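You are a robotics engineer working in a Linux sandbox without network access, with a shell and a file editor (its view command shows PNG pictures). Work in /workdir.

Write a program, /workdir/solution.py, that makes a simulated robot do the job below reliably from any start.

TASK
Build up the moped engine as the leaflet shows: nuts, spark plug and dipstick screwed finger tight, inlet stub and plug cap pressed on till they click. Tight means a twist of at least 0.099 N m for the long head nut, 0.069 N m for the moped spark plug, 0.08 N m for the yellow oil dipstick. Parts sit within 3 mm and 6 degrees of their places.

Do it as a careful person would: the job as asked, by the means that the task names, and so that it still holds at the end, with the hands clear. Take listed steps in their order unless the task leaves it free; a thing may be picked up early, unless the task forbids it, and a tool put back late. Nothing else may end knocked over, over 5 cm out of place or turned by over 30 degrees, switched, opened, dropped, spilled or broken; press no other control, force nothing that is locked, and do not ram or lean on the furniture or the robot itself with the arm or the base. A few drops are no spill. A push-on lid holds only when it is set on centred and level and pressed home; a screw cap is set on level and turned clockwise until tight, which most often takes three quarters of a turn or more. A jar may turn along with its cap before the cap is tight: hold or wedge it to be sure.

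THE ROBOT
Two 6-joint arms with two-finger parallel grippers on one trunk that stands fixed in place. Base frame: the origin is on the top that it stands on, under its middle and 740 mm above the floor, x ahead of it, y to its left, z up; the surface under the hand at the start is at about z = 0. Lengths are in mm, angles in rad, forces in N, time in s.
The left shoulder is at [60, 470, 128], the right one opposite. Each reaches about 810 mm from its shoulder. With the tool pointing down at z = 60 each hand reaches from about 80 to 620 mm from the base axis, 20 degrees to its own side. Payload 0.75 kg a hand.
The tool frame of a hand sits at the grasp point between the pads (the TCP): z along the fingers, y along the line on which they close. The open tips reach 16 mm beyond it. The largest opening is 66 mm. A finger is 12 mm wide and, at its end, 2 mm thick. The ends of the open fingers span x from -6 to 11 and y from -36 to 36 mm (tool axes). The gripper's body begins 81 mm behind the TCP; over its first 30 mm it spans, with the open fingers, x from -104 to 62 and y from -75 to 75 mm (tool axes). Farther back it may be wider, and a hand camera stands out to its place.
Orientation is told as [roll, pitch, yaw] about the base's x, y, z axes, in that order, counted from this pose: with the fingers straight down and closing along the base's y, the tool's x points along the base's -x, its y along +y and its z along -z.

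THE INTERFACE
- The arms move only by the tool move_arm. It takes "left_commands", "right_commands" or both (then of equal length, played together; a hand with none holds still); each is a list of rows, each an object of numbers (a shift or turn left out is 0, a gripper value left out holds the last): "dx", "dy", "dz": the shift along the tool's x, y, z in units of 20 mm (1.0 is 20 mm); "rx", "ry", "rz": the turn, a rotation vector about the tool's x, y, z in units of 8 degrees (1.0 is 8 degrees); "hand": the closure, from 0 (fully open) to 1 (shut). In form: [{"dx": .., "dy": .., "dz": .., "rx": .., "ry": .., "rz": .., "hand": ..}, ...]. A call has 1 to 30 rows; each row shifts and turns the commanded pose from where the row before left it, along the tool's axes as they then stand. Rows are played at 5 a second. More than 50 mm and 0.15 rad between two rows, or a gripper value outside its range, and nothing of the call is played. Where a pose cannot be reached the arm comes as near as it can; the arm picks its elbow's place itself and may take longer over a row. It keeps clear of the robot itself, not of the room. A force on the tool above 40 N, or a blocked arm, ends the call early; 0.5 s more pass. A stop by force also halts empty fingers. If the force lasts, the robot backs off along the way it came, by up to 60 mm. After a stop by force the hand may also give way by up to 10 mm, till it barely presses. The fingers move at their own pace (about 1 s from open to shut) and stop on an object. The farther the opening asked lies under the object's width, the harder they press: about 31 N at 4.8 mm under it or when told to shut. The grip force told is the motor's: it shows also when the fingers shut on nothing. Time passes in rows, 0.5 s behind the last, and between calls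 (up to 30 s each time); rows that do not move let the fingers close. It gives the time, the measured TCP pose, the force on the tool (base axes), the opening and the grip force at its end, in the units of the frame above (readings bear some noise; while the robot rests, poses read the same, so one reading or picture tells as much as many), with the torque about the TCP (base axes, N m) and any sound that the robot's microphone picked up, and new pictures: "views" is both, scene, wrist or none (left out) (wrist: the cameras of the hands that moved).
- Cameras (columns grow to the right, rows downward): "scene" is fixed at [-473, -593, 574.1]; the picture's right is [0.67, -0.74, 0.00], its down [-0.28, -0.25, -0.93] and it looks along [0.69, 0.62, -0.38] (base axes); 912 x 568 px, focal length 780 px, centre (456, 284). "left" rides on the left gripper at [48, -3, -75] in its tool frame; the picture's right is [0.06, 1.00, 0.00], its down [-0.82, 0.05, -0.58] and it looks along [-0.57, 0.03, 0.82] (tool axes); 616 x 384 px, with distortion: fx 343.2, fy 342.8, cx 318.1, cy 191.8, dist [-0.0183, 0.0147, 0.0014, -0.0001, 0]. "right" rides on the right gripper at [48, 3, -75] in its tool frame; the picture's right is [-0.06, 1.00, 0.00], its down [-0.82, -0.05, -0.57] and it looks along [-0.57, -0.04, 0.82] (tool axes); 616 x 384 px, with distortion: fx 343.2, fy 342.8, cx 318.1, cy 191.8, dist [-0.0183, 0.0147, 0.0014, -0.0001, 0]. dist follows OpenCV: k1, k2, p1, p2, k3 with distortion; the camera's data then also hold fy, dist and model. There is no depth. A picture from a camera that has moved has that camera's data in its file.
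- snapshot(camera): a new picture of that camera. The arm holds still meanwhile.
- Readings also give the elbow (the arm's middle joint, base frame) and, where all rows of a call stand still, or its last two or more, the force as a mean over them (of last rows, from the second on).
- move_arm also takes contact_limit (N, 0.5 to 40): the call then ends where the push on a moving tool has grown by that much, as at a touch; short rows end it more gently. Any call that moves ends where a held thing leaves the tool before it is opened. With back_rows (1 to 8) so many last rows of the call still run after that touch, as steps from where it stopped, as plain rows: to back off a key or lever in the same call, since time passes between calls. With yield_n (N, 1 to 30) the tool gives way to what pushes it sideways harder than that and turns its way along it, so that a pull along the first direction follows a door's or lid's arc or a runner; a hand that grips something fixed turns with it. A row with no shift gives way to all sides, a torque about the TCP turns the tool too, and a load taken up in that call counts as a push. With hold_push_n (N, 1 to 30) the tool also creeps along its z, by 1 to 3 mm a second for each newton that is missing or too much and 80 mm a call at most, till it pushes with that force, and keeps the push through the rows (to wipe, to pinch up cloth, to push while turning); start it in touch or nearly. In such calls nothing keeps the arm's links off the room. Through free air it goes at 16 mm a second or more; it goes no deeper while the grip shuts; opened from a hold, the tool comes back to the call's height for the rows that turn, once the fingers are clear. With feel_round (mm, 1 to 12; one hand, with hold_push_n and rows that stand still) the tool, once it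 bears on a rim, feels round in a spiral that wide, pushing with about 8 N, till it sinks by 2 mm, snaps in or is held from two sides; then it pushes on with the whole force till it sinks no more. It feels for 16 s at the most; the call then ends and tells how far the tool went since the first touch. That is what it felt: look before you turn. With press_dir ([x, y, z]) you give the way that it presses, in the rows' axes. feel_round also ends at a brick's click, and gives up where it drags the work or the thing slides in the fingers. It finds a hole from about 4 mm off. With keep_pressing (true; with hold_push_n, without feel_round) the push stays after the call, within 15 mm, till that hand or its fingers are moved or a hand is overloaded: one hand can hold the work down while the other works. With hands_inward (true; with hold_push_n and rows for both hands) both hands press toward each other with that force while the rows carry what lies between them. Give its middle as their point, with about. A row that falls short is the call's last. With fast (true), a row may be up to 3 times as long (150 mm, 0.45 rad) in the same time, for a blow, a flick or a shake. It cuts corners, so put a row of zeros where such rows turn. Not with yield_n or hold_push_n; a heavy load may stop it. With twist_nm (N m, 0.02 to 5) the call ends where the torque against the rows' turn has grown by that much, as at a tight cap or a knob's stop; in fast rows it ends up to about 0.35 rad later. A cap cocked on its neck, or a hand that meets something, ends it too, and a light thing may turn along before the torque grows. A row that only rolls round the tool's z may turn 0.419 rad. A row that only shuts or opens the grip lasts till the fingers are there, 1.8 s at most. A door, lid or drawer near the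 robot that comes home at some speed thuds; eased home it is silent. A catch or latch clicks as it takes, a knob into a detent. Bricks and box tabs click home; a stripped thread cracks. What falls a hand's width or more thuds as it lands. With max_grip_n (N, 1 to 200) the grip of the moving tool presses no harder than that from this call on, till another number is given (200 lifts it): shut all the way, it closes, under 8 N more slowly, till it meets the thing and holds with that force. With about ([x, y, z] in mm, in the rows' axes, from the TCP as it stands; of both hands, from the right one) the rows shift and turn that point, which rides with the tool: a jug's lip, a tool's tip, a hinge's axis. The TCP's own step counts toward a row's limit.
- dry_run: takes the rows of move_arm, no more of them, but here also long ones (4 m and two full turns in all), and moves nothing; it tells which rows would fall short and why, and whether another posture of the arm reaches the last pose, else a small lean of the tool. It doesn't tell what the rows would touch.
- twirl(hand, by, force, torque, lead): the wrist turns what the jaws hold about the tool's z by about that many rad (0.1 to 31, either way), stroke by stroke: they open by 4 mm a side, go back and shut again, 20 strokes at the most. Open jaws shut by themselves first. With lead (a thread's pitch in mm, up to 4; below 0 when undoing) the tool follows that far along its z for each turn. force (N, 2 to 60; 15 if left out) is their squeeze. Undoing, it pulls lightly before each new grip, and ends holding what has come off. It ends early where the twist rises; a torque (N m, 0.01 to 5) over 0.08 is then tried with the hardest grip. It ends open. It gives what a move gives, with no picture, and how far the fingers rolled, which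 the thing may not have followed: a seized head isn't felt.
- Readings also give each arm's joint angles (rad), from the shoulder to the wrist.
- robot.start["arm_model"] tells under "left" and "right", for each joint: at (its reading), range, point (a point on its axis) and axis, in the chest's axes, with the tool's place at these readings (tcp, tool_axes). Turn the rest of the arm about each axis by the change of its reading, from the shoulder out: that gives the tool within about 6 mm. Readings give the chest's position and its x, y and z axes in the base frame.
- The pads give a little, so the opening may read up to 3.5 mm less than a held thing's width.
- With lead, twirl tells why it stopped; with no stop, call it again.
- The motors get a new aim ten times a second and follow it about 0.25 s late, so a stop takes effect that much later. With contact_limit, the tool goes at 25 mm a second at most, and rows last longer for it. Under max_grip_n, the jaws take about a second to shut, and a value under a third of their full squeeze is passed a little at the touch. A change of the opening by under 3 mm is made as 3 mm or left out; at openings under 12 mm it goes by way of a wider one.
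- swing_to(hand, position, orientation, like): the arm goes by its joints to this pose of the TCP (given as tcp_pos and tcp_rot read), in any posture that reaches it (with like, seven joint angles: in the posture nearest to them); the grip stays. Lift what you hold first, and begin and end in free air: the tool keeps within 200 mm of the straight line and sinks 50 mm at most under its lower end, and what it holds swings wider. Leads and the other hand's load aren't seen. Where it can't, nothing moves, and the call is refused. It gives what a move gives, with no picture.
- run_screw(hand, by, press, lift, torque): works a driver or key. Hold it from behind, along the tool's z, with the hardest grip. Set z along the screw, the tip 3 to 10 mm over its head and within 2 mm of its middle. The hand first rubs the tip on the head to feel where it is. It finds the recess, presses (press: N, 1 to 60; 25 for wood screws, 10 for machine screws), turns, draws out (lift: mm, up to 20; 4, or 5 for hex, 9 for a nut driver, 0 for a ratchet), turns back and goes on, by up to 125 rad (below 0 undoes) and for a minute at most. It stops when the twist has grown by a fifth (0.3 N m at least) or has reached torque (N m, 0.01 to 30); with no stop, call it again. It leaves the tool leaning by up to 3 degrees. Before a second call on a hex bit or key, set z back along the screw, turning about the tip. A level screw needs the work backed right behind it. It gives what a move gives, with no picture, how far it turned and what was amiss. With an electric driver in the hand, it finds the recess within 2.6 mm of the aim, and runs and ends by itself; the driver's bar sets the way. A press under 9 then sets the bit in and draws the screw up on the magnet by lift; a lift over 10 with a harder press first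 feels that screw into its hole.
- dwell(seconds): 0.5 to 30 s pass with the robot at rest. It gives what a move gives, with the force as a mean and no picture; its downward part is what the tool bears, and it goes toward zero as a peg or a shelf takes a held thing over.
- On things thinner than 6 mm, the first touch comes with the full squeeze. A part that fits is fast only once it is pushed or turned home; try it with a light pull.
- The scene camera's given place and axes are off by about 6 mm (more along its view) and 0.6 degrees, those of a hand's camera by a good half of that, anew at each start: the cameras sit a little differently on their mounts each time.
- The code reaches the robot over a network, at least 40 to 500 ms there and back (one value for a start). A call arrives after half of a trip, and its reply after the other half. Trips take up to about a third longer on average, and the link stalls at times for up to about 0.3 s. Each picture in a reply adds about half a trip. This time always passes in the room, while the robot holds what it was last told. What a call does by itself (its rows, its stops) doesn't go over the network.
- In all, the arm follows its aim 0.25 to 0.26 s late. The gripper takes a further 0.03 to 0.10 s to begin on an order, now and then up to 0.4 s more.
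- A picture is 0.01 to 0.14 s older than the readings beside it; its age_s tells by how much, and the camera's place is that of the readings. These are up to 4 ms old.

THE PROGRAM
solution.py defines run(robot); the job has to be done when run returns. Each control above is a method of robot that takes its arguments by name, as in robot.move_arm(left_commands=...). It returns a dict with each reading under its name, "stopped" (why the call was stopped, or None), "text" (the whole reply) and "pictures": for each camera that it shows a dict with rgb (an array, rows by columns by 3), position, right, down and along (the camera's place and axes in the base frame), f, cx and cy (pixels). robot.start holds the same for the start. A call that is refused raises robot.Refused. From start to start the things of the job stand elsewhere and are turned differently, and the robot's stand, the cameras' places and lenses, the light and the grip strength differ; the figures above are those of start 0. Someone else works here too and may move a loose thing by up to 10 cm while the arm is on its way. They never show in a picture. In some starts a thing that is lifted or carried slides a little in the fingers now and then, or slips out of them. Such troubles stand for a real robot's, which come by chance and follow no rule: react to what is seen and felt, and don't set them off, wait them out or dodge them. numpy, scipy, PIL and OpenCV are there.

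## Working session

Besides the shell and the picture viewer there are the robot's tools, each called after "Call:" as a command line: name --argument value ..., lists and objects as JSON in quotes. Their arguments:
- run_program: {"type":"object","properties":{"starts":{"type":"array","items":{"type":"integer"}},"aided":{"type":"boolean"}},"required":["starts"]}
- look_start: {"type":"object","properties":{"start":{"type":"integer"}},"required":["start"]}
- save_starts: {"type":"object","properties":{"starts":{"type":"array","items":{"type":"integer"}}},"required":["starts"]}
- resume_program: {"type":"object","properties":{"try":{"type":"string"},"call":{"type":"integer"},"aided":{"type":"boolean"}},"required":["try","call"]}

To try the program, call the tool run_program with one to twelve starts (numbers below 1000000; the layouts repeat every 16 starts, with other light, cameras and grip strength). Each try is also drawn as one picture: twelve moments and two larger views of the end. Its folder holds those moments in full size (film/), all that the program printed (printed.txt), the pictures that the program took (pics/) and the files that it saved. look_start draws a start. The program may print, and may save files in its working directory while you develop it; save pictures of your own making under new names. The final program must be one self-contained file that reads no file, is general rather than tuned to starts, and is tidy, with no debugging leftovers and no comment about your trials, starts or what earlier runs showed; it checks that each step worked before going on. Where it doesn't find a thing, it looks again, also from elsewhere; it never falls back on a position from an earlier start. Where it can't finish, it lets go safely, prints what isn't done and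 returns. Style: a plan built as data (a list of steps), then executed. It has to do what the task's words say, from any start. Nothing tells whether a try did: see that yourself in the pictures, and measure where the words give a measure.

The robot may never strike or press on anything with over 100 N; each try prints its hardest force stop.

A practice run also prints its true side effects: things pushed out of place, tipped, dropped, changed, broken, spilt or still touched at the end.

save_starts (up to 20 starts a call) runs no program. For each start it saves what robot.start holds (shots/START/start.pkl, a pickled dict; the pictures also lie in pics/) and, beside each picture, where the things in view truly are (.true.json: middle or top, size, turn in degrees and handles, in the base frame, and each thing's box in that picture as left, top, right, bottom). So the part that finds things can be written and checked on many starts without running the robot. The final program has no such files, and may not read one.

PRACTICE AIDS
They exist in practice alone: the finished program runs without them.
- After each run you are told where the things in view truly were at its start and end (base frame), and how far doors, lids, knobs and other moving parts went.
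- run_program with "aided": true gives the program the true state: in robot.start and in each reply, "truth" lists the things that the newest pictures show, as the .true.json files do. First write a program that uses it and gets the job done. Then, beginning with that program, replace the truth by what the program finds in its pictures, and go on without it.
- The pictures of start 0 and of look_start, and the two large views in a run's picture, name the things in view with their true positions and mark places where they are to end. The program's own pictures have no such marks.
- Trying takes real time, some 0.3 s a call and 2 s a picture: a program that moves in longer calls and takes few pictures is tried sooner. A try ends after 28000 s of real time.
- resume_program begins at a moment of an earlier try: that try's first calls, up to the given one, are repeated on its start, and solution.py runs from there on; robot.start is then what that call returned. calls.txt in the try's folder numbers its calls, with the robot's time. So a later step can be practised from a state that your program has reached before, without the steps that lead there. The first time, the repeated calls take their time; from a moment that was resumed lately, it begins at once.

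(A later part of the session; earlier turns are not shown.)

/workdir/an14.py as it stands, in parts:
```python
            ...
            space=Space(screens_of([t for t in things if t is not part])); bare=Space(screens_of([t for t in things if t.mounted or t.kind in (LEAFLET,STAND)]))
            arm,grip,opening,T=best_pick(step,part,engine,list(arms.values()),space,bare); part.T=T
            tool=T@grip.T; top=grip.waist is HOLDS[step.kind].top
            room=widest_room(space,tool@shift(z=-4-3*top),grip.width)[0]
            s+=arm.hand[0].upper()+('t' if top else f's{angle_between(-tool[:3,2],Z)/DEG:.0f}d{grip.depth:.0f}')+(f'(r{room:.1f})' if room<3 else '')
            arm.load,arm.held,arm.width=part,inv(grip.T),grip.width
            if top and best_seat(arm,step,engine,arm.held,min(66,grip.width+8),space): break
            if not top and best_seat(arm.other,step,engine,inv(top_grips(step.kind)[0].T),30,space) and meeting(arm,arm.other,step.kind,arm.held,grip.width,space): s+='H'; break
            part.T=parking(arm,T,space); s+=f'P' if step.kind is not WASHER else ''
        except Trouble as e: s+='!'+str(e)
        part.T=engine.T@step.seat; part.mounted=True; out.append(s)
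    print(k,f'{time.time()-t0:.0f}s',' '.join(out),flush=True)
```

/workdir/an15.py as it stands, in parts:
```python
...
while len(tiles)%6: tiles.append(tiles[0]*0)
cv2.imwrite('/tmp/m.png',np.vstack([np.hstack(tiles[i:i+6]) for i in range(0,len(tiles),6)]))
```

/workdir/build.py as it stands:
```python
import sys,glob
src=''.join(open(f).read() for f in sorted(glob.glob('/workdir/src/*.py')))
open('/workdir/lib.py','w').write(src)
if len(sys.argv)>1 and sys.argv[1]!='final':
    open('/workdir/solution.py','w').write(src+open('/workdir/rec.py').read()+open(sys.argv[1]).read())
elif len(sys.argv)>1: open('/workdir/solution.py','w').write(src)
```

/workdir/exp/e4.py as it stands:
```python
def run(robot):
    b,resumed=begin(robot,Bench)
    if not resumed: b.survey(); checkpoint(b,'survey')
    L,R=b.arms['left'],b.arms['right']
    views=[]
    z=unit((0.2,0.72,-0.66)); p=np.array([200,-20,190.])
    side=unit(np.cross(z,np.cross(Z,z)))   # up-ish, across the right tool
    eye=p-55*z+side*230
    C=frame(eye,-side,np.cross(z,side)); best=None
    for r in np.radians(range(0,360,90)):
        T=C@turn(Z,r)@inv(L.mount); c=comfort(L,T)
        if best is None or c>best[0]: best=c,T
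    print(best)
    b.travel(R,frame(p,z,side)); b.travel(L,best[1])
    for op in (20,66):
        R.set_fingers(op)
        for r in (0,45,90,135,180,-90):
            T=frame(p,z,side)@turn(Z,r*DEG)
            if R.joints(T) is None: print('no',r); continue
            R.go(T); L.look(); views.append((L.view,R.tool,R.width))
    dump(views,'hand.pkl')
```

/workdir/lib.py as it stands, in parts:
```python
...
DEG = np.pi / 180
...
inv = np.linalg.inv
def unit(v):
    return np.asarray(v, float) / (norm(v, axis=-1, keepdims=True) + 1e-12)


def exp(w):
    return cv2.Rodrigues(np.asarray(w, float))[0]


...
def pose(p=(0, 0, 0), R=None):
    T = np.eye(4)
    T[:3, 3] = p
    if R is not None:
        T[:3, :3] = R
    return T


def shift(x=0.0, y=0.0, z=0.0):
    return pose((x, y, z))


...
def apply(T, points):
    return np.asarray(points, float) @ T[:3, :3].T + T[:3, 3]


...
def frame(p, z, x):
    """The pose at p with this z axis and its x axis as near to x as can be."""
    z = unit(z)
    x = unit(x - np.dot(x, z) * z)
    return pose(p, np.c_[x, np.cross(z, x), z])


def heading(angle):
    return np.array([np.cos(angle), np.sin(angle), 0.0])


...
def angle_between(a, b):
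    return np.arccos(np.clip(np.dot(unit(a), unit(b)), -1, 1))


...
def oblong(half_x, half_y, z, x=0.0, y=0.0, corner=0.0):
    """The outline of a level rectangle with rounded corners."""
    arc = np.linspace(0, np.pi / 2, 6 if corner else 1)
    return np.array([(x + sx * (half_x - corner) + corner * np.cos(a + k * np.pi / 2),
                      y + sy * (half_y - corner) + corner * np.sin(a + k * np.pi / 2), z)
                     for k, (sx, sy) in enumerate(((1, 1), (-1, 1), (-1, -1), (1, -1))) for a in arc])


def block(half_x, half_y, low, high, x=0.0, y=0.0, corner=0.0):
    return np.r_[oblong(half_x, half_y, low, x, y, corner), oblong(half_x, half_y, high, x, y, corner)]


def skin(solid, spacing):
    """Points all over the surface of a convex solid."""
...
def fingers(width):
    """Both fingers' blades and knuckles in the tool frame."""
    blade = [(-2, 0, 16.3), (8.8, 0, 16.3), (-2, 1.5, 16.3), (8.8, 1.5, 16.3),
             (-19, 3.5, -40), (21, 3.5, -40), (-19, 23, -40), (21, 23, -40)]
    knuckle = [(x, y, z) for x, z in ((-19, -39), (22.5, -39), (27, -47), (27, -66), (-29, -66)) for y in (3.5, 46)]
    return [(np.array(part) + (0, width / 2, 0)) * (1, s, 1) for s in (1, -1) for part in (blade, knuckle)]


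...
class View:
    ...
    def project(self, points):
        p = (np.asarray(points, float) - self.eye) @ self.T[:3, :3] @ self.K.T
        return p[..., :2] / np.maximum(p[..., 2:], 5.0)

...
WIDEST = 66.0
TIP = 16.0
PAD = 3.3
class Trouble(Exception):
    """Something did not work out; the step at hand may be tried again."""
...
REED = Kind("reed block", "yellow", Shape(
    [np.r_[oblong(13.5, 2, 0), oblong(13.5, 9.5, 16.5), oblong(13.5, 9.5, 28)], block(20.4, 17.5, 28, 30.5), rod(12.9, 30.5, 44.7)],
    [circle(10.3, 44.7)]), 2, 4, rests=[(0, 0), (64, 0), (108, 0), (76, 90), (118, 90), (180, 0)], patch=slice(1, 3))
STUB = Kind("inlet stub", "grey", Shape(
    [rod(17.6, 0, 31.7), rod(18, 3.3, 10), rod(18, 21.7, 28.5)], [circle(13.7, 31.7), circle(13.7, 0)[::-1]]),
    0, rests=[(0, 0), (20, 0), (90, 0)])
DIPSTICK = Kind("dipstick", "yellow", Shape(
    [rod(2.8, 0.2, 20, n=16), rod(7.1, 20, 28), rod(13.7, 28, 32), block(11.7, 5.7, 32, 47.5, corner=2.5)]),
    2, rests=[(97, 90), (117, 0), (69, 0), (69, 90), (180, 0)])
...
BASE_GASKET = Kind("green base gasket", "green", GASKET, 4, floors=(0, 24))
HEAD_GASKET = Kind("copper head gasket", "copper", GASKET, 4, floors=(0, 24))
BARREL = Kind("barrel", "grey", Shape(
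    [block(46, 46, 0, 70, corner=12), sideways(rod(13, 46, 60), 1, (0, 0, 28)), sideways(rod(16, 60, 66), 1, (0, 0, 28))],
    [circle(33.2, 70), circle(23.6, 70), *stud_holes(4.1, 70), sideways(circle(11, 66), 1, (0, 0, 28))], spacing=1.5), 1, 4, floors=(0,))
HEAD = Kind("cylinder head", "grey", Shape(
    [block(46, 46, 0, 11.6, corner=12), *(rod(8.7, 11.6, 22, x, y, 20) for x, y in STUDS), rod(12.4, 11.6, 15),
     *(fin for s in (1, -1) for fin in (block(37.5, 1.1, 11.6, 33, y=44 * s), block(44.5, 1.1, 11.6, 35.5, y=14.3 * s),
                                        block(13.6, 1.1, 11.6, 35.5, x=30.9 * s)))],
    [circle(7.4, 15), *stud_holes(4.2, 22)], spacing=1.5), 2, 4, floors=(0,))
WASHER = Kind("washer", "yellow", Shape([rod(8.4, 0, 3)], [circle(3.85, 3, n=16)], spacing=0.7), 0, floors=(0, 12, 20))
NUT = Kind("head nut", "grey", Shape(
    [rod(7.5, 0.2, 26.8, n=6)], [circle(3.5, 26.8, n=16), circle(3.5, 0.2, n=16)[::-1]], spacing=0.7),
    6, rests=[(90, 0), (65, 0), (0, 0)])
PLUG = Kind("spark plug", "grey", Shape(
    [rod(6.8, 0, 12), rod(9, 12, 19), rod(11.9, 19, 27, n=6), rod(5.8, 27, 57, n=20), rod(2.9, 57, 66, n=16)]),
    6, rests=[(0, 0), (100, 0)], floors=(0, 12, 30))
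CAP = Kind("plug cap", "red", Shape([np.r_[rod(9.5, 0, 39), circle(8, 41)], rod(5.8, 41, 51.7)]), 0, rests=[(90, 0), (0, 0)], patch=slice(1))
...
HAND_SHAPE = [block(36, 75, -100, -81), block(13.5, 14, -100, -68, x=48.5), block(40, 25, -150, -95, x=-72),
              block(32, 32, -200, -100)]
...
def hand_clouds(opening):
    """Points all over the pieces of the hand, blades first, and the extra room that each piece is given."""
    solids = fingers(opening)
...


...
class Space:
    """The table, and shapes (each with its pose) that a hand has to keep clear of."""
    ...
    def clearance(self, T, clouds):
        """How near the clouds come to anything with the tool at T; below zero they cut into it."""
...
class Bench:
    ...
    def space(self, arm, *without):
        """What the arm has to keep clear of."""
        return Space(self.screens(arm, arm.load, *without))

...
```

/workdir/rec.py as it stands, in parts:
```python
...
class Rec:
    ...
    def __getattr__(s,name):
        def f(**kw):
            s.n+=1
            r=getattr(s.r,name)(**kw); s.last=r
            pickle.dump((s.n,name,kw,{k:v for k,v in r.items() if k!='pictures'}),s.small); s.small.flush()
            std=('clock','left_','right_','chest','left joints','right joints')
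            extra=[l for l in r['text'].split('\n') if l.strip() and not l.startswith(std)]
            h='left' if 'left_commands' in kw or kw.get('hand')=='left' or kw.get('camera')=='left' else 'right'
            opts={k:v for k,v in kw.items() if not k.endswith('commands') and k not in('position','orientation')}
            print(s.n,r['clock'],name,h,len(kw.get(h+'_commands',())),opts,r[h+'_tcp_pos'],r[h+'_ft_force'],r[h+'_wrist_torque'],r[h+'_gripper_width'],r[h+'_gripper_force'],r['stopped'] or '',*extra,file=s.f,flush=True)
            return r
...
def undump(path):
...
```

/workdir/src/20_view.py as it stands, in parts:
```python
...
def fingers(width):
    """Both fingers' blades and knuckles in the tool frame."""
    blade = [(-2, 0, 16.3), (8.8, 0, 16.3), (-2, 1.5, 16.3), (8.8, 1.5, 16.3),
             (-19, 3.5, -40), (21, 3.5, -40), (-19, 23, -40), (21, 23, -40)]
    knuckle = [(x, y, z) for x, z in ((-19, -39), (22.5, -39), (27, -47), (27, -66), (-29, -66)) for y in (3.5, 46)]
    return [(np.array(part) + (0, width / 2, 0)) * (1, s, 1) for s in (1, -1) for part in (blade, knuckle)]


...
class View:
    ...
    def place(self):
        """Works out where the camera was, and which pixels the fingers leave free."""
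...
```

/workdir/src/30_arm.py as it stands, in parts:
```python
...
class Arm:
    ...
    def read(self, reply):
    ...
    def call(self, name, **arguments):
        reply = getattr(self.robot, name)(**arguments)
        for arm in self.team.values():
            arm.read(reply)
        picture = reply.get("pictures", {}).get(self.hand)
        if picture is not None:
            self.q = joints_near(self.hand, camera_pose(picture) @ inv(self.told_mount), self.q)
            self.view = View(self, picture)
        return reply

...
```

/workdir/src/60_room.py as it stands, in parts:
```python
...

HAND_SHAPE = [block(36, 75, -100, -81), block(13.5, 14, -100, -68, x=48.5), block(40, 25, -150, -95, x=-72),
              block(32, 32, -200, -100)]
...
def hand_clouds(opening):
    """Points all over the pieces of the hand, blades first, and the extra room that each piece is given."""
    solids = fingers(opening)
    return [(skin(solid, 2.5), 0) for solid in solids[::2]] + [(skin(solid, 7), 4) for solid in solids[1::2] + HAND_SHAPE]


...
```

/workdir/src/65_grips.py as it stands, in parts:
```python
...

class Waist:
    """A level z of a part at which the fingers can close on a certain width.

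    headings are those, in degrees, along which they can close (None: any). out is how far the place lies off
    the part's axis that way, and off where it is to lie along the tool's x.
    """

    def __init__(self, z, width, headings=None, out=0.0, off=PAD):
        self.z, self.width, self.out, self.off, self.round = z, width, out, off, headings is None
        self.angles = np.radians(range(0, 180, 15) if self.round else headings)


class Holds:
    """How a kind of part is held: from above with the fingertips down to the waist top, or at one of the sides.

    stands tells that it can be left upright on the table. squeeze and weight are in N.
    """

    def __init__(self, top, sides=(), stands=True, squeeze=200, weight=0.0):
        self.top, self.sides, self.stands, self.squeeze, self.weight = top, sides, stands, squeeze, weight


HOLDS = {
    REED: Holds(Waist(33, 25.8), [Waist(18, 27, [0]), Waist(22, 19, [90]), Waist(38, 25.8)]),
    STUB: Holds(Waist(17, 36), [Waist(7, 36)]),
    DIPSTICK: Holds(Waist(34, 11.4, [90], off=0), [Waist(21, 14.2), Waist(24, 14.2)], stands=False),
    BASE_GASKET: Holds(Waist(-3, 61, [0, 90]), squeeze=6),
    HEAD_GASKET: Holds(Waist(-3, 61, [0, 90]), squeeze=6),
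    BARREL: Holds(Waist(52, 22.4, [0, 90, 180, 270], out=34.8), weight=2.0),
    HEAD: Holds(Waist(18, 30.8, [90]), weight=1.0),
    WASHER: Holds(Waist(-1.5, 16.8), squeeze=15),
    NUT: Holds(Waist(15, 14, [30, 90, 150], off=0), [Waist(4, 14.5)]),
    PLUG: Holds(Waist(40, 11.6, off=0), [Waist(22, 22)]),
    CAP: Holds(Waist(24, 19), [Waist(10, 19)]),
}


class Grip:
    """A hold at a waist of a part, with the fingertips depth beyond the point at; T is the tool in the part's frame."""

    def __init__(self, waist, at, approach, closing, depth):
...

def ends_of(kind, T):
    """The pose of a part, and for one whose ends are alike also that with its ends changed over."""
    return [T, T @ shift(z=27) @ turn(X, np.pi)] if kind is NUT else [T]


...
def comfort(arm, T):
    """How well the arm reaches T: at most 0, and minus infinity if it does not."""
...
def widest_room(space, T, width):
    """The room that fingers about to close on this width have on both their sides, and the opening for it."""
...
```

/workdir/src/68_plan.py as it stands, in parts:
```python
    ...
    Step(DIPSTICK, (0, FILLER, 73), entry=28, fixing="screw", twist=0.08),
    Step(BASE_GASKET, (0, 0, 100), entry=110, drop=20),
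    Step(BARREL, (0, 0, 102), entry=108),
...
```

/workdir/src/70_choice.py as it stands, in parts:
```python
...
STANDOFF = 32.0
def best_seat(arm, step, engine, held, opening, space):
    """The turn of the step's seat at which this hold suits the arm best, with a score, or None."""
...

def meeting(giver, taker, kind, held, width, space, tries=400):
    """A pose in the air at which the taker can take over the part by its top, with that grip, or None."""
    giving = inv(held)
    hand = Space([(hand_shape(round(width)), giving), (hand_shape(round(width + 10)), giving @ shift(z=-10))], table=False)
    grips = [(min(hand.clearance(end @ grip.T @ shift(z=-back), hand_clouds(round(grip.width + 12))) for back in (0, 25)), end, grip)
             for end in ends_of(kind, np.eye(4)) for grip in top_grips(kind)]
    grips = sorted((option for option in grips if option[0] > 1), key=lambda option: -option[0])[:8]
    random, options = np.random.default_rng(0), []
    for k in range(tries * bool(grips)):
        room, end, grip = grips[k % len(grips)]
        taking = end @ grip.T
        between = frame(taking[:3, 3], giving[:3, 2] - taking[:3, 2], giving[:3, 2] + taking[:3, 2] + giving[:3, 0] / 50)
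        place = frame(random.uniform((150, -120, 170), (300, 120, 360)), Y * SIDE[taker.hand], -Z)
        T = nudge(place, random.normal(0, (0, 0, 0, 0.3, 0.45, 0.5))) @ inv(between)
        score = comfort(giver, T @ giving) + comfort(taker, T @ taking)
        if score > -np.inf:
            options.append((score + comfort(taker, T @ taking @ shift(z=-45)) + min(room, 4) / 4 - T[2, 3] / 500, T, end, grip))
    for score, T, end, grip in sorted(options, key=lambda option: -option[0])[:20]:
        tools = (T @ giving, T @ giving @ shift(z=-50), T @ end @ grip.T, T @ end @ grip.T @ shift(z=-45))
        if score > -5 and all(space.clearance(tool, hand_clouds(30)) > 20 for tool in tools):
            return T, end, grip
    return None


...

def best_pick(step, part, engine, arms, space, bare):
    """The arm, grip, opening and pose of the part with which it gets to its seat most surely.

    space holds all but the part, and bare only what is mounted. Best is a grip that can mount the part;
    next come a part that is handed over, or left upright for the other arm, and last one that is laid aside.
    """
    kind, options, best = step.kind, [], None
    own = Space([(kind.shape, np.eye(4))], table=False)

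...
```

```bash
cd /workdir && python3 - <<'E'
p='src/30_arm.py'; s=open(p).read()
s=s.replace('''        for arm in self.team.values():
            arm.read(reply)
        picture''','''        if name != "snapshot":
            for arm in self.team.values():
                arm.read(reply)
        picture''')
open(p,'w').write(s)
p='rec.py'; s=open(p).read()
s=s.replace('''            std=('clock',''','''            if name=='snapshot': print(s.n,name,kw,file=s.f,flush=True); return r
            std=('clock',''')
open(p,'w').write(s)
E
cat runs/013_start1/ck/list.txt; tail -12 runs/013_start1/log.txt; tail -12 runs/013_start1/calls.txt; echo /workdir/runs/013_start1/ck/$(head -1 runs/013_start1/ck/list.txt | cut -d' ' -f1).pkl > RESUME; python3 build.py exp/e4.py
```

```text
30 survey
27 89.8 move_arm right 20 {'views': 'wrist'} [299.6, -201.8, 260.6] [1.4, 0.5, 0.1] [-0.01, 0.01, 0.0] 66.1 0.0 
28 96.7 move_arm right 30 {'views': 'none'} [330.9, -200.0, 260.5] [-2.2, -1.8, -2.1] [0.01, -0.03, 0.09] 66.1 0.1 
29 98.0 move_arm right 3 {'views': 'wrist'} [331.6, -199.8, 260.6] [1.6, 2.0, 0.3] [-0.01, 0.06, 0.01] 66.1 0.1 
30 101.2 move_arm right 12 {'views': 'none'} [269.0, -401.6, 290.9] [-1.0, 0.1, -1.2] [-0.02, -0.01, -0.04] 66.1 0.2 
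  # checkpoint 30 survey
31 137.5 move_arm right 28 {'views': 'none'} [200.1, -23.7, 183.5] [-1.4, 1.0, 0.3] [-0.01, 0.04, -0.01] 66.1 0.0 
32 144.2 move_arm left 30 {'views': 'none'} [220.4, 115.9, 324.4] [-0.8, 2.4, -2.8] [-0.01, 0.06, 0.05] 66.1 0.1 
33 147.6 move_arm left 13 {'views': 'none'} [212.4, 26.3, 336.9] [-0.3, -0.8, -0.7] [0.0, 0.05, 0.01] 66.1 0.1 
34 149.3 move_arm right 2 {'views': 'none', 'max_grip_n': 200} [201.3, -24.0, 184.2] [-0.2, -1.4, -1.0] [0.04, 0.01, 0.04] 20.2 0.0 
35 156.1 move_arm right 30 {'views': 'none'} [197.7, -23.2, 183.4] [1.3, 1.8, 0.4] [-0.05, 0.04, -0.02] 20.2 0.0 
36 162.8 move_arm right 30 {'views': 'none'} [198.1, -22.2, 184.6] [0.1, 3.0, 0.3] [-0.05, 0.02, -0.05] 20.2 0.1 
37 165.3 move_arm right 9 {'views': 'none'} [199.6, -23.6, 183.9] [1.4, 1.3, 0.0] [0.03, -0.03, 0.03] 20.2 0.0 
27 89.8 s move_arm
28 96.7 s move_arm
29 98.0 s move_arm
30 101.2 s move_arm
31 137.5 s move_arm
32 144.2 s move_arm
33 147.6 s move_arm
34 149.3 s move_arm
35 156.1 s move_arm
36 162.8 s move_arm
37 165.3 s move_arm
38 165.5 s snapshot
```

Call:
resume_program --try "013_start1" --call 30

```text
start 1: the program ran to its end; ended at 179 s after 28 calls; force stops 0; side effects: none; picture: runs/014_start1/film.png
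truly, at the start (base frame, mm): green base gasket middle [349.0, 432.0, 25.0], turned -84.0 degrees; cylinder barrel middle [150.0, 224.0, 35.0], turned 47.0 degrees; copper head gasket middle [458.0, 443.0, 25.0], turned -84.0 degrees; cylinder head middle [324.0, 265.0, 18.0], turned -65.0 degrees; thick head washer middle [225.0, -152.0, 22.0], turned -90.0 degrees; thick head washer middle [225.0, -192.0, 22.0], turned -90.0 degrees; thick head washer middle [225.0, -232.0, 22.0], turned -90.0 degrees; thick head washer middle [225.0, -272.0, 22.0], turned -90.0 degrees; reed valve block middle [134.0, -90.0, 23.0], turned 28.0 degrees; long head nut middle [146.0, 121.0, 7.0], turned 104.0 degrees; long head nut middle [125.0, 57.0, 7.0], turned 137.0 degrees; long head nut middle [315.0, -317.0, 19.0], turned 85.0 degrees; long head nut middle [154.0, -13.0, 7.0], turned -129.0 degrees; black inlet stub middle [172.0, -244.0, 16.0], turned -81.0 degrees; yellow oil dipstick middle [406.0, -79.0, 24.0], turned -9.0 degrees; moped spark plug middle [381.0, -240.0, 64.0], turned -90.0 degrees
truly, at the end (base frame, mm): green base gasket middle [349.0, 432.0, 25.0], turned -84.0 degrees; cylinder barrel middle [150.0, 224.0, 35.0], turned 47.0 degrees; copper head gasket middle [458.0, 443.0, 25.0], turned -84.0 degrees; cylinder head middle [324.0, 265.0, 18.0], turned -65.0 degrees; thick head washer middle [225.0, -152.0, 22.0], turned -90.0 degrees; thick head washer middle [225.0, -192.0, 22.0], turned -90.0 degrees; thick head washer middle [225.0, -232.0, 22.0], turned -90.0 degrees; thick head washer middle [225.0, -272.0, 22.0], turned -90.0 degrees; reed valve block middle [134.0, -90.0, 23.0], turned 28.0 degrees; long head nut middle [146.0,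 121.0, 7.0], turned 104.0 degrees; long head nut middle [125.0, 57.0, 7.0], turned 137.0 degrees; long head nut middle [315.0, -317.0, 19.0], turned 85.0 degrees; long head nut middle [154.0, -13.0, 7.0], turned -129.0 degrees; black inlet stub middle [172.0, -244.0, 16.0], turned -81.0 degrees; yellow oil dipstick middle [406.0, -79.0, 24.0], turned -9.0 degrees; moped spark plug middle [381.0, -240.0, 64.0], turned -90.0 degrees
(np.float64(-0.214151449151175), array([[  0.87,  -0.25,   0.41, 218.31],
       [  0.11,  -0.73,  -0.67,  28.89],
       [  0.47,   0.63,  -0.61, 334.73],
       [  0.  ,   0.  ,   0.  ,   1.  ]]))
no 0
no 0
```

```bash
cd /workdir && cat > dv.py <<'E'
"""offline: lib + rec helpers in one namespace"""
exec(open('/workdir/lib.py').read()+open('/workdir/rec.py').read())
E
cat > an16.py <<'E'
from dv import *
V=undump('runs/014_start1/hand.pkl')
tiles=[]
for i in map(int,sys.argv[1:]):
    v,T,w=V[i]; c=apply(T,(0,0,-55)); uv=v.project(c); s=2.0
    M=np.array([[s,0,450-s*uv[0]],[0,s,330-s*uv[1]]]); im=(255*(cv2.warpAffine(v.rgb,M,(900,660),flags=cv2.INTER_CUBIC)/255.)**.5).astype(np.uint8)
    for k,sol in enumerate(fingers(round(w))+HAND_SHAPE):
        h=cv2.convexHull((v.project(apply(T,sol))@M[:,:2].T+M[:,2]).astype(np.int32)); cv2.polylines(im,[h],True,[(255,0,255),(0,255,255),(255,255,0)][k%3],1,cv2.LINE_AA)
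    cv2.putText(im,f'{i} eye {apply(inv(T),v.eye).round()}',(5,20),0,.6,(255,0,0)); tiles.append(im)
cv2.imwrite('/tmp/m.png',np.vstack([np.hstack(tiles[i:i+2]) for i in range(0,len(tiles),2)])[:,:,::-1])
E
python3 an16.py 1 3 6 0
```

```text
(no output)
```

View /tmp/m.png

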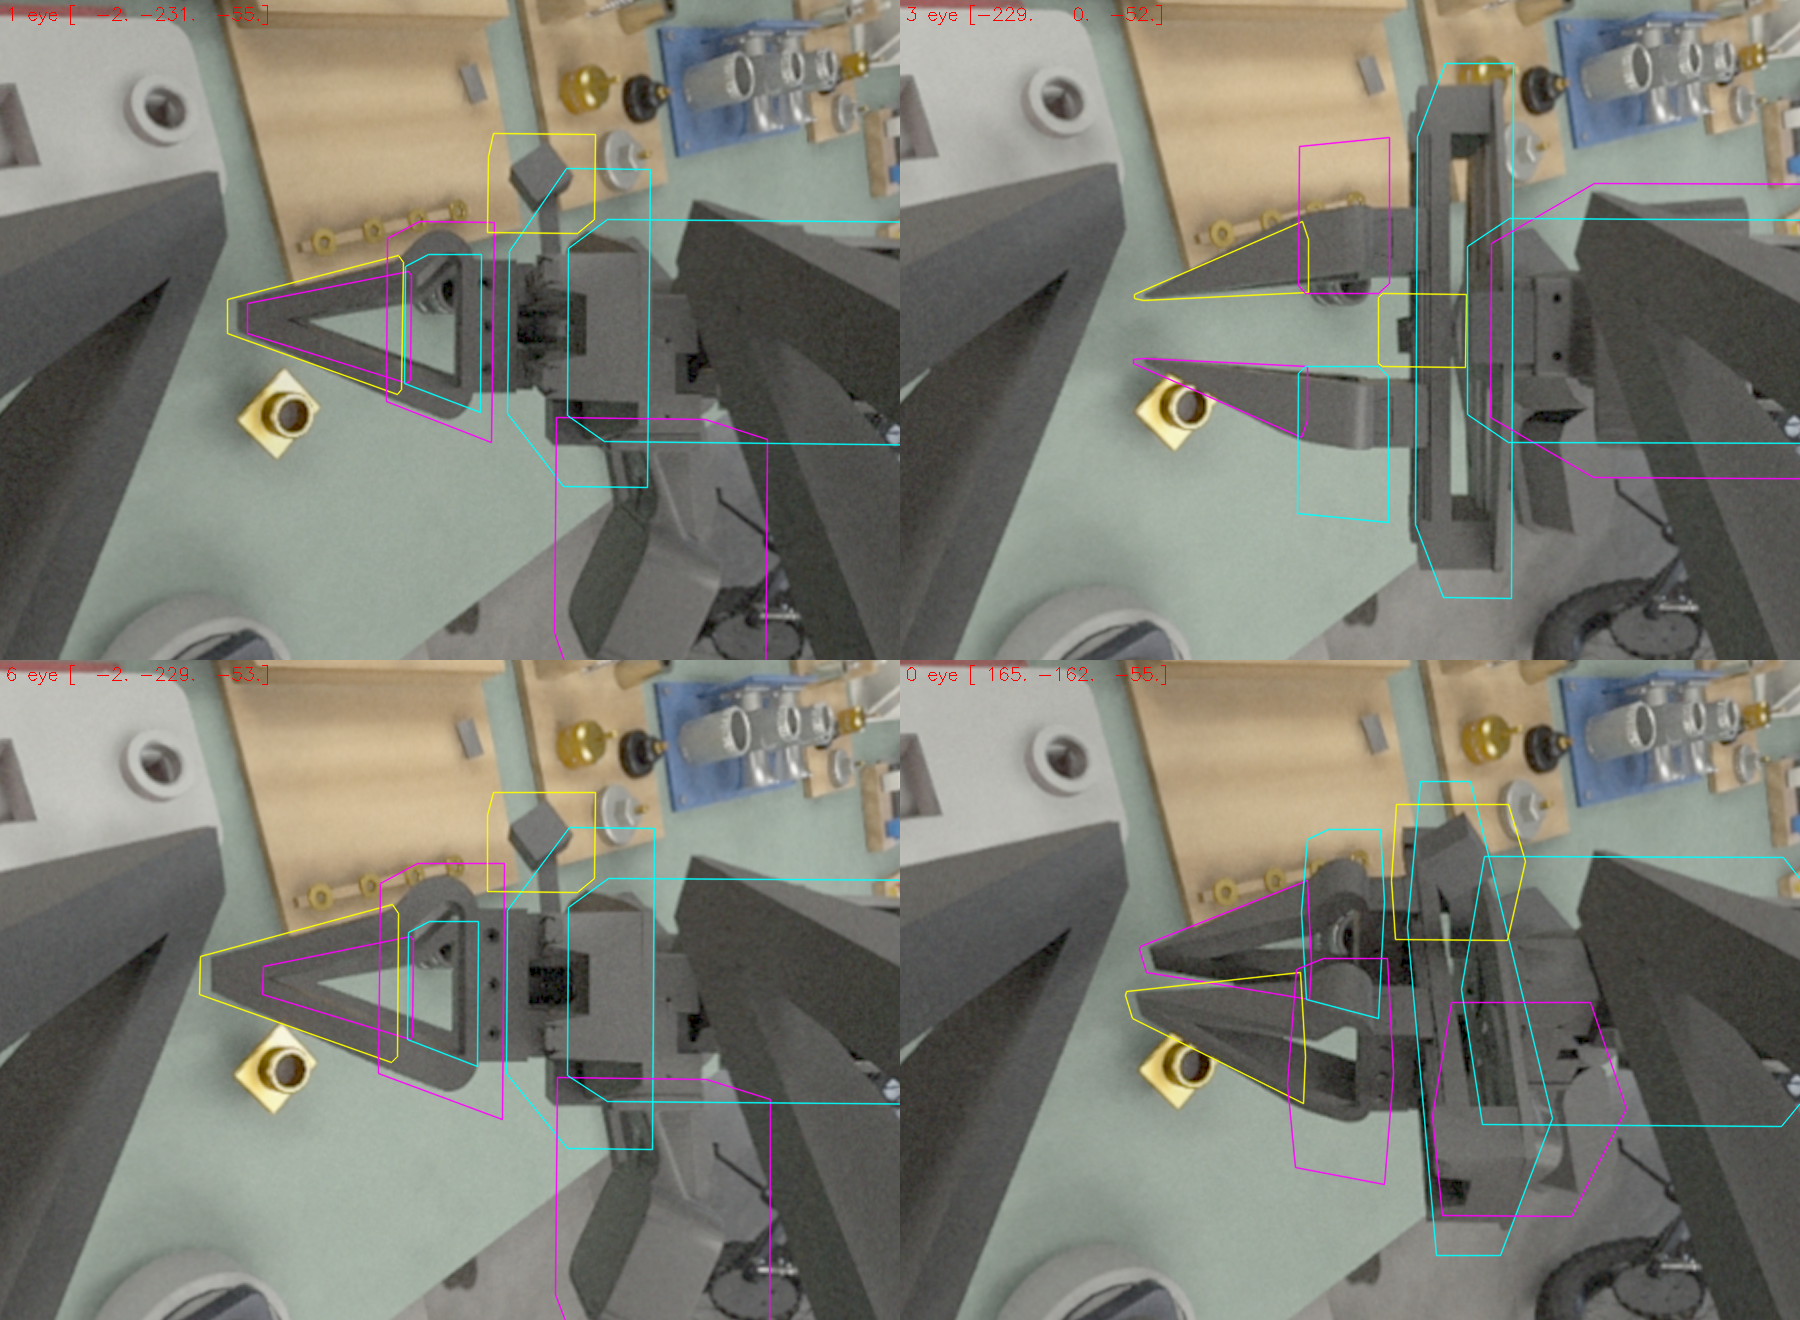

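```bash
cd /workdir && python3 - <<'E'
p='src/20_view.py'; s=open(p).read()
s=s.replace('''    knuckle = [(x, y, z) for x, z in ((-19, -39), (22.5, -39), (27, -47), (27, -66), (-29, -66)) for y in (3.5, 46)]
''','''    knuckle = [(x, y, z) for z, xs, ys in ((-39, (-19, 21), (3.5, 23)), (-48, (-25, 28), (4, 25.5)), (-58, (-27, 30), (4, 27)),
                                           (-76, (-19, 20), (5, 28))) for x in xs for y in ys]
''')
open(p,'w').write(s)
p='src/60_room.py'; s=open(p).read()
i=s.index('HAND_SHAPE ='); j=s.index('AMPLE')
s=s[:i]+'''# The fingers' rail with its housing, the camera, a bracket across from it, and the wrist.
HAND_SHAPE = [np.r_[block(17, 75, -101, -75), block(34, 32, -135, -92, x=-4)], block(20, 12, -95, -73, x=41.5),
              np.r_[oblong(9, 23, -92, x=-93), oblong(36, 23, -104, x=-68), oblong(26, 23, -141, x=-58)], block(32, 32, -200, -135)]
'''+s[j:]
s=s.replace('''    return [(skin(solid, 2.5), 0) for solid in solids[::2]] + [(skin(solid, 7), 4) for solid in solids[1::2] + HAND_SHAPE]''',
'''    return [(skin(solid, 2.5), 0) for solid in solids[::2]] + [(skin(solid, 5), 1.5) for solid in solids[1::2] + HAND_SHAPE]''')
open(p,'w').write(s)
E
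python3 build.py; cat >> an16.py <<'E'
v=V[1][0]; v.place(); im=(255*(v.rgb/255.)**.5).astype(np.uint8); c,_=cv2.findContours(v.free,cv2.RETR_LIST,cv2.CHAIN_APPROX_NONE); cv2.drawContours(im,c,-1,(255,0,255)); 
m=cv2.imread('/tmp/m.png'); m=cv2.resize(m,None,fx=.75,fy=.75,interpolation=cv2.INTER_AREA); im=cv2.copyMakeBorder(im[:,:,::-1],0,0,0,m.shape[1]-616,cv2.BORDER_CONSTANT); cv2.imwrite('/tmp/m.png',np.vstack([m,im]))
E
python3 an16.py 1 3 2 0
```

```text
(no output)
```

View /tmp/m.png

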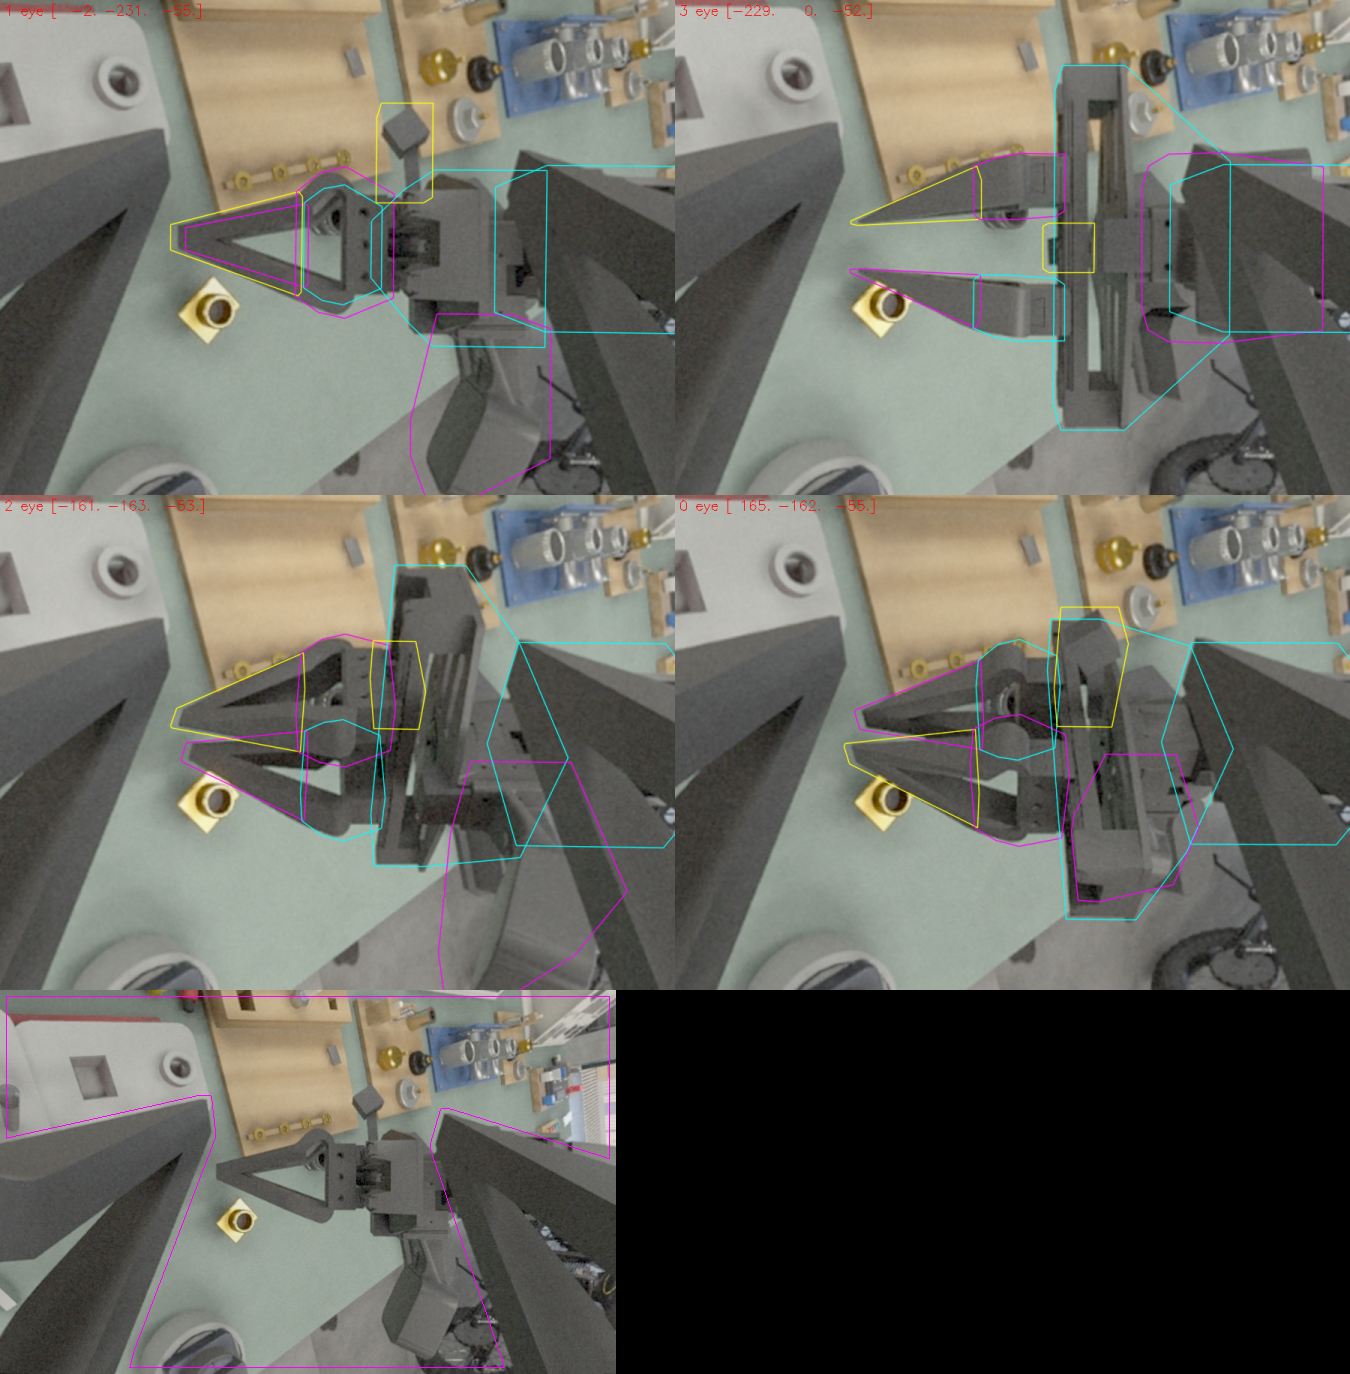

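```bash
cd /workdir && python3 - <<'E'
p='src/65_grips.py'; s=open(p).read()
i=s.index('class Waist:'); j=s.index('def ends_of')
s=s[:i]+'''class Waist:
    """A level z of a part at which the fingers can close on a certain width.

    headings are those, in degrees, along which they can close (None: any), or with lengthwise they close along
    the part's axis. out is how far the place lies off that axis, and off where it is to lie along the tool's x.
    """

    def __init__(self, z, width, headings=None, out=0.0, off=PAD, lengthwise=False):
        self.z, self.width, self.out, self.off = z, width, out, off
        self.round, self.lengthwise = headings is None, lengthwise
        self.angles = np.radians(range(0, 180, 15) if self.round else headings)


class Holds:
    """How a kind of part is held: for mounting with the fingertips down to the waist top, else at any of waists.

    stands tells that it can be left upright on the table. squeeze and weight are in N.
    """

    def __init__(self, top, waists=(), stands=True, squeeze=200, weight=0.0):
        self.top, self.waists, self.stands, self.squeeze, self.weight = top, waists, stands, squeeze, weight


HOLDS = {
    REED: Holds(Waist(33, 25.8), [Waist(18, 27, [0]), Waist(22, 19, [90]), Waist(38, 25.8)]),
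    STUB: Holds(Waist(17, 36), [Waist(7, 36), Waist(25, 36), Waist(16, 31.7, lengthwise=True)]),
    DIPSTICK: Holds(Waist(34, 11.4, [90], off=0), [Waist(21, 14.2), Waist(24, 14.2), Waist(30, 27.4), Waist(40, 11.4, [90]),
                                                   Waist(40, 23.4, [0]), Waist(12, 5.6)], stands=False),
    BASE_GASKET: Holds(Waist(-3, 61, [0, 90]), squeeze=6),
    HEAD_GASKET: Holds(Waist(-3, 61, [0, 90]), squeeze=6),
    BARREL: Holds(Waist(52, 22.4, [0, 90, 180, 270], out=34.8), weight=2.0),
    HEAD: Holds(Waist(18, 30.8, [90]), weight=1.0),
    WASHER: Holds(Waist(-1.5, 16.8), squeeze=15),
    NUT: Holds(Waist(15, 14, [30, 90, 150], off=0), [Waist(4, 14.5), Waist(13.5, 14.5), Waist(13.5, 26.6, lengthwise=True)]),
    PLUG: Holds(Waist(40, 11.6, off=0), [Waist(22, 22), Waist(42, 11.6)]),
    CAP: Holds(Waist(24, 19), [Waist(10, 19), Waist(22, 19), Waist(33, 19), Waist(46, 11.6), Waist(25.8, 51.7, lengthwise=True)]),
}


class Grip:
    """A hold at a waist of a part, with the fingertips depth beyond the point at; T is the tool in the part's frame."""

    def __init__(self, waist, at, approach, closing, depth):
        self.waist, self.width, self.at, self.depth = waist, waist.width, at, depth
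        across = np.cross(closing, approach)
        self.T = pose(at - waist.off * across - (TIP - depth) * approach, np.c_[across, closing, approach])

    def shallower(self):
        """This grip, and the same with the fingertips ever less deep."""
        yield self
        for depth in (7, 5.5, 4, 3):
            if depth < self.depth and self.depth > 4:
                yield Grip(self.waist, self.at, self.T[:3, 2], self.T[:3, 1], depth)


@lru_cache(maxsize=None)
def top_grips(kind):
    waist = HOLDS[kind].top
    return [Grip(waist, Z * (waist.z + 4) + waist.out * heading(a), -Z, side * heading(a), 4)
            for a in waist.angles for side in (1, -1)]


def other_grips(kind, T):
    """The grips at other waists that come down on a part at pose T."""
    up = T[2, :3]
    for waist in HOLDS[kind].waists:
        for closing in [Z] if waist.lengthwise else map(heading, waist.angles + np.arctan2(-up[0], up[1]) * waist.round):
            if abs(up @ closing) < 0.52:
                down = -unit(up - (up @ closing) * closing)
                for lean in np.radians(range(-48, 49, 12)):
                    approach = exp(closing * lean) @ down
                    yield from (Grip(waist, Z * waist.z, approach, side * closing, 9) for side in (1, -1))


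'''+s[j:]
open(p,'w').write(s)

p='src/70_choice.py'; s=open(p).read()
s=s.replace('''def meeting(giver, taker, kind, held, width, space, tries=400):
    """A pose in the air at which the taker can take over the part by its top, with that grip, or None."""''','''def mounting_grips(arm, step, engine, space):
    """The grips with which the arm can mount the step's part."""
    def fits(grip):
        return best_seat(arm, step, engine, inv(grip.T), min(grip.width + 8, WIDEST), space) is not None

    grips = top_grips(step.kind)
    return grips * fits(grips[0]) if step.turns > 4 else list(filter(fits, grips))


def meeting(giver, taker, kind, held, width, grips, space, tries=400):
    """Where in the air the taker can take over the part: its pose, the end taken and one of the grips; or None."""''')
s=s.replace("for end in ends_of(kind, np.eye(4)) for grip in top_grips(kind)]","for end in ends_of(kind, np.eye(4)) for grip in grips\n             if grip.T[:3, 2] @ end[:3, :3].T @ giving[:3, 2] < 0.5]")
i=s.index('def best_pick')
s=s[:i]+'''def best_pick(part, final, space, bare):
    """The score, arm, grip, opening and pose of the part with which it gets to its seat most surely.

    final gives each arm's mounting grips; space holds all but the part, and bare only what is mounted.
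    Best is a grip that can mount the part; next come a part that is left upright or handed over to be taken
    again, and last one that is laid aside as it is.
    """
    kind, holds, options, best = part.kind, HOLDS[part.kind], [], (-np.inf,)
    own = Space([(kind.shape, np.eye(4))], table=False)
    for T in ends_of(kind, part.T):
        for grip in [*top_grips(kind), *other_grips(kind, T)]:
            tool = T @ grip.T
            for arm in final if tool[2, 2] < -0.6 else ():
                ease = comfort(arm, tool) - 4 * (1 + tool[2, 2]) - 6 * tool[2, 1] ** 2
                if grip.waist is holds.top:
                    ease -= 0 if grip in final[arm] else 3 if holds.stands else 20
                else:
                    ease -= 4 if final[arm.other] else 10
                if ease > -np.inf:
                    options.append((ease, arm, T, grip))
    for ease, arm, T, deepest in sorted(options, key=lambda option: -option[0]):
        if ease < best[0]:
            break
        top = deepest.waist is holds.top
        grip = next((grip for grip in deepest.shallower()
                     if space.clearance(T @ grip.T @ shift(z=-3 * top), hand_clouds(round(grip.width + 4))) > 0.3
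                     and (top or own.clearance(grip.T, hand_clouds(round(grip.width + 2))) > -0.3)), None)
        if grip:
            room, opening = widest_room(space, T @ grip.T @ shift(z=-4 - 3 * top), grip.width)
            before = T @ grip.T @ shift(z=-STANDOFF)
            score = ease + comfort(arm, before) - max(4 - room, 0) ** 2 / 3 - max(5.5 - grip.depth, 0) / 2 * (not top)
            if score > best[0] and space.clearance(before, hand_clouds(opening)) > 1:
                if not top and final[arm.other] and \\
                        not meeting(arm, arm.other, kind, inv(grip.T), grip.width, final[arm.other], bare, 100):
                    score -= 6
                if score > best[0]:
                    best = score, arm, grip, opening, T
    return best if len(best) > 1 else None
'''
open(p,'w').write(s)
p='rec.py'; s=open(p).read(); s=s.replace('h.sides','h.waists'); open(p,'w').write(s)
p='src/68_plan.py'; s=open(p).read(); s=s.replace('entry=110, drop=20','entry=110, drop=14'); open(p,'w').write(s)
p='an14.py'; s=open(p).read()
s=s.replace("arm,grip,opening,T=best_pick(step,part,engine,list(arms.values()),space,bare); part.T=T","""final={a:mounting_grips(a,step,engine,bare) for a in arms.values()}
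            r=best_pick(part,final,space,bare)
            if r is None: raise Trouble('none')
            sc,arm,grip,opening,T=r; part.T=T""")
s=s.replace("if not top and best_seat(arm.other,step,engine,inv(top_grips(step.kind)[0].T),30,space) and meeting(arm,arm.other,step.kind,arm.held,grip.width,space)","if not top and meeting(arm,arm.other,step.kind,arm.held,grip.width,final[arm.other],space)")
s=s.replace("f's{angle_between(-tool[:3,2],Z)/DEG:.0f}d{grip.depth:.0f}'","f'{HOLDS[step.kind].waists.index(grip.waist)}a{angle_between(-tool[:3,2],Z)/DEG:.0f}d{grip.depth:.0f}'")
s=s.replace("out.append(s)","out+=[s] if s not in('gask:Lt','barr:Lt','head:Lt','wash:RtLt','wash:Lt','plug:RtPLt') else []")
open(p,'w').write(s)
E
python3 build.py; export OMP_NUM_THREADS=1 OPENBLAS_NUM_THREADS=1; (python3 an14.py 0 1 2 3 4 5 6 7 > /tmp/o1 2>&1 &  python3 an14.py 8 9 10 11 12 13 14 15 > /tmp/o2 2>&1; wait); cat /tmp/o1 /tmp/o2
```

```text
0 6s bloc:Lt stub:RtPLt dips:R5a0d9H nut:!none nut:R0a0d4H nut:R0a0d6H nut:R0a0d6H cap:R0a0d9H
1 4s bloc:Rt stub:Rt dips:L5a24d6H nut:R0a0d6H nut:R0a15d4H nut:R0a0d7H nut:R0a0d7H cap:R4a12d6H
2 5s bloc:Rt stub:Rt dips:R3a14d7(r2.5)PL5a12d9H nut:R0a24d4(r2.5)H nut:R0a0d4H nut:R0a24d6H nut:R0a0d4H cap:R4a12d7H
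3 4s bloc:Lt stub:Rt dips:L5a12d9H nut:R0a0d6H nut:R0a12d3H nut:R0a0d4H nut:R0a0d4H cap:R0a0d7H
4 5s bloc:Rt stub:Rt dips:R3a12d7PL5a12d9H nut:R0a19d6H nut:R0a0d6H nut:R0a15d3(r1.7)H nut:R2a12d6H cap:R1a0d7H
5 4s bloc:RtPLt stub:Lt dips:R5a0d7H nut:R2a12d4H nut:R0a12d6(r2.9)H nut:R0a12d3(r3.0)H nut:R2a12d4H cap:R4a1d9H
6 4s bloc:Rt stub:Rt dips:R3a13d9PL5a12d9H nut:R0a12d7H nut:R2a12d4H nut:R0a12d4H nut:R0a0d6H cap:R0a0d7H
7 5s bloc:Lt stub:RtPLt dips:R5a0d7H nut:R0a0d4H nut:R0a0d4H nut:R0a0d6H nut:R0a0d6H cap:R0a0d7H
8 5s bloc:Lt stub:Rt dips:L5a15d7H nut:R0a0d6H nut:R0a19d3H nut:R0a0d6H nut:R0a0d6H cap:R4a3d7H
9 6s bloc:L2a12d6PR2a12d3H stub:Lt dips:R5a0d9H nut:R2a12d3H nut:R1a13d9(r2.9)H nut:R0a0d4H nut:R0a0d6H cap:R1a0d7H
10 5s bloc:Rt stub:Rt dips:R2a0d9PL5a12d9H nut:R0a0d4H nut:R0a0d4H nut:R0a0d4H nut:R0a0d6H cap:R1a12d6(r2.9)H
11 3s bloc:Rt stub:Rt dips:R5a0d7PL5a19d9H nut:R0a0d6H nut:R0a0d6H nut:R0a0d6H nut:R0a0d6H cap:R4a0d9H
12 7s bloc:R2a0d6PR0a1d4H stub:RtPLt dips:R5a12d9H nut:L0a36d6(r2.8)PR2a12d6H nut:L0a15d4(r2.8)PR0a0d6H nut:R0a0d6(r2.5)H nut:R0a0d6H cap:R1a0d9H
13 4s bloc:Rt stub:Rt dips:R2a0d9PL5a0d9H nut:R0a12d7H nut:R0a0d6H nut:R0a0d4H nut:R0a12d6H cap:R0a12d7H
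14 8s bloc:RtPLt stub:RtPLt dips:L3a13d7PR5a12d9H nut:!none nut:R0a0d6H nut:R0a0d4H nut:R0a12d4H cap:R0a15d6H
15 4s bloc:RtPLt stub:RtPLt dips:R5a19d9H nut:R2a24d4H nut:R0a0d4H nut:R0a0d6H nut:R0a0d6H cap:R0a0d7H
```

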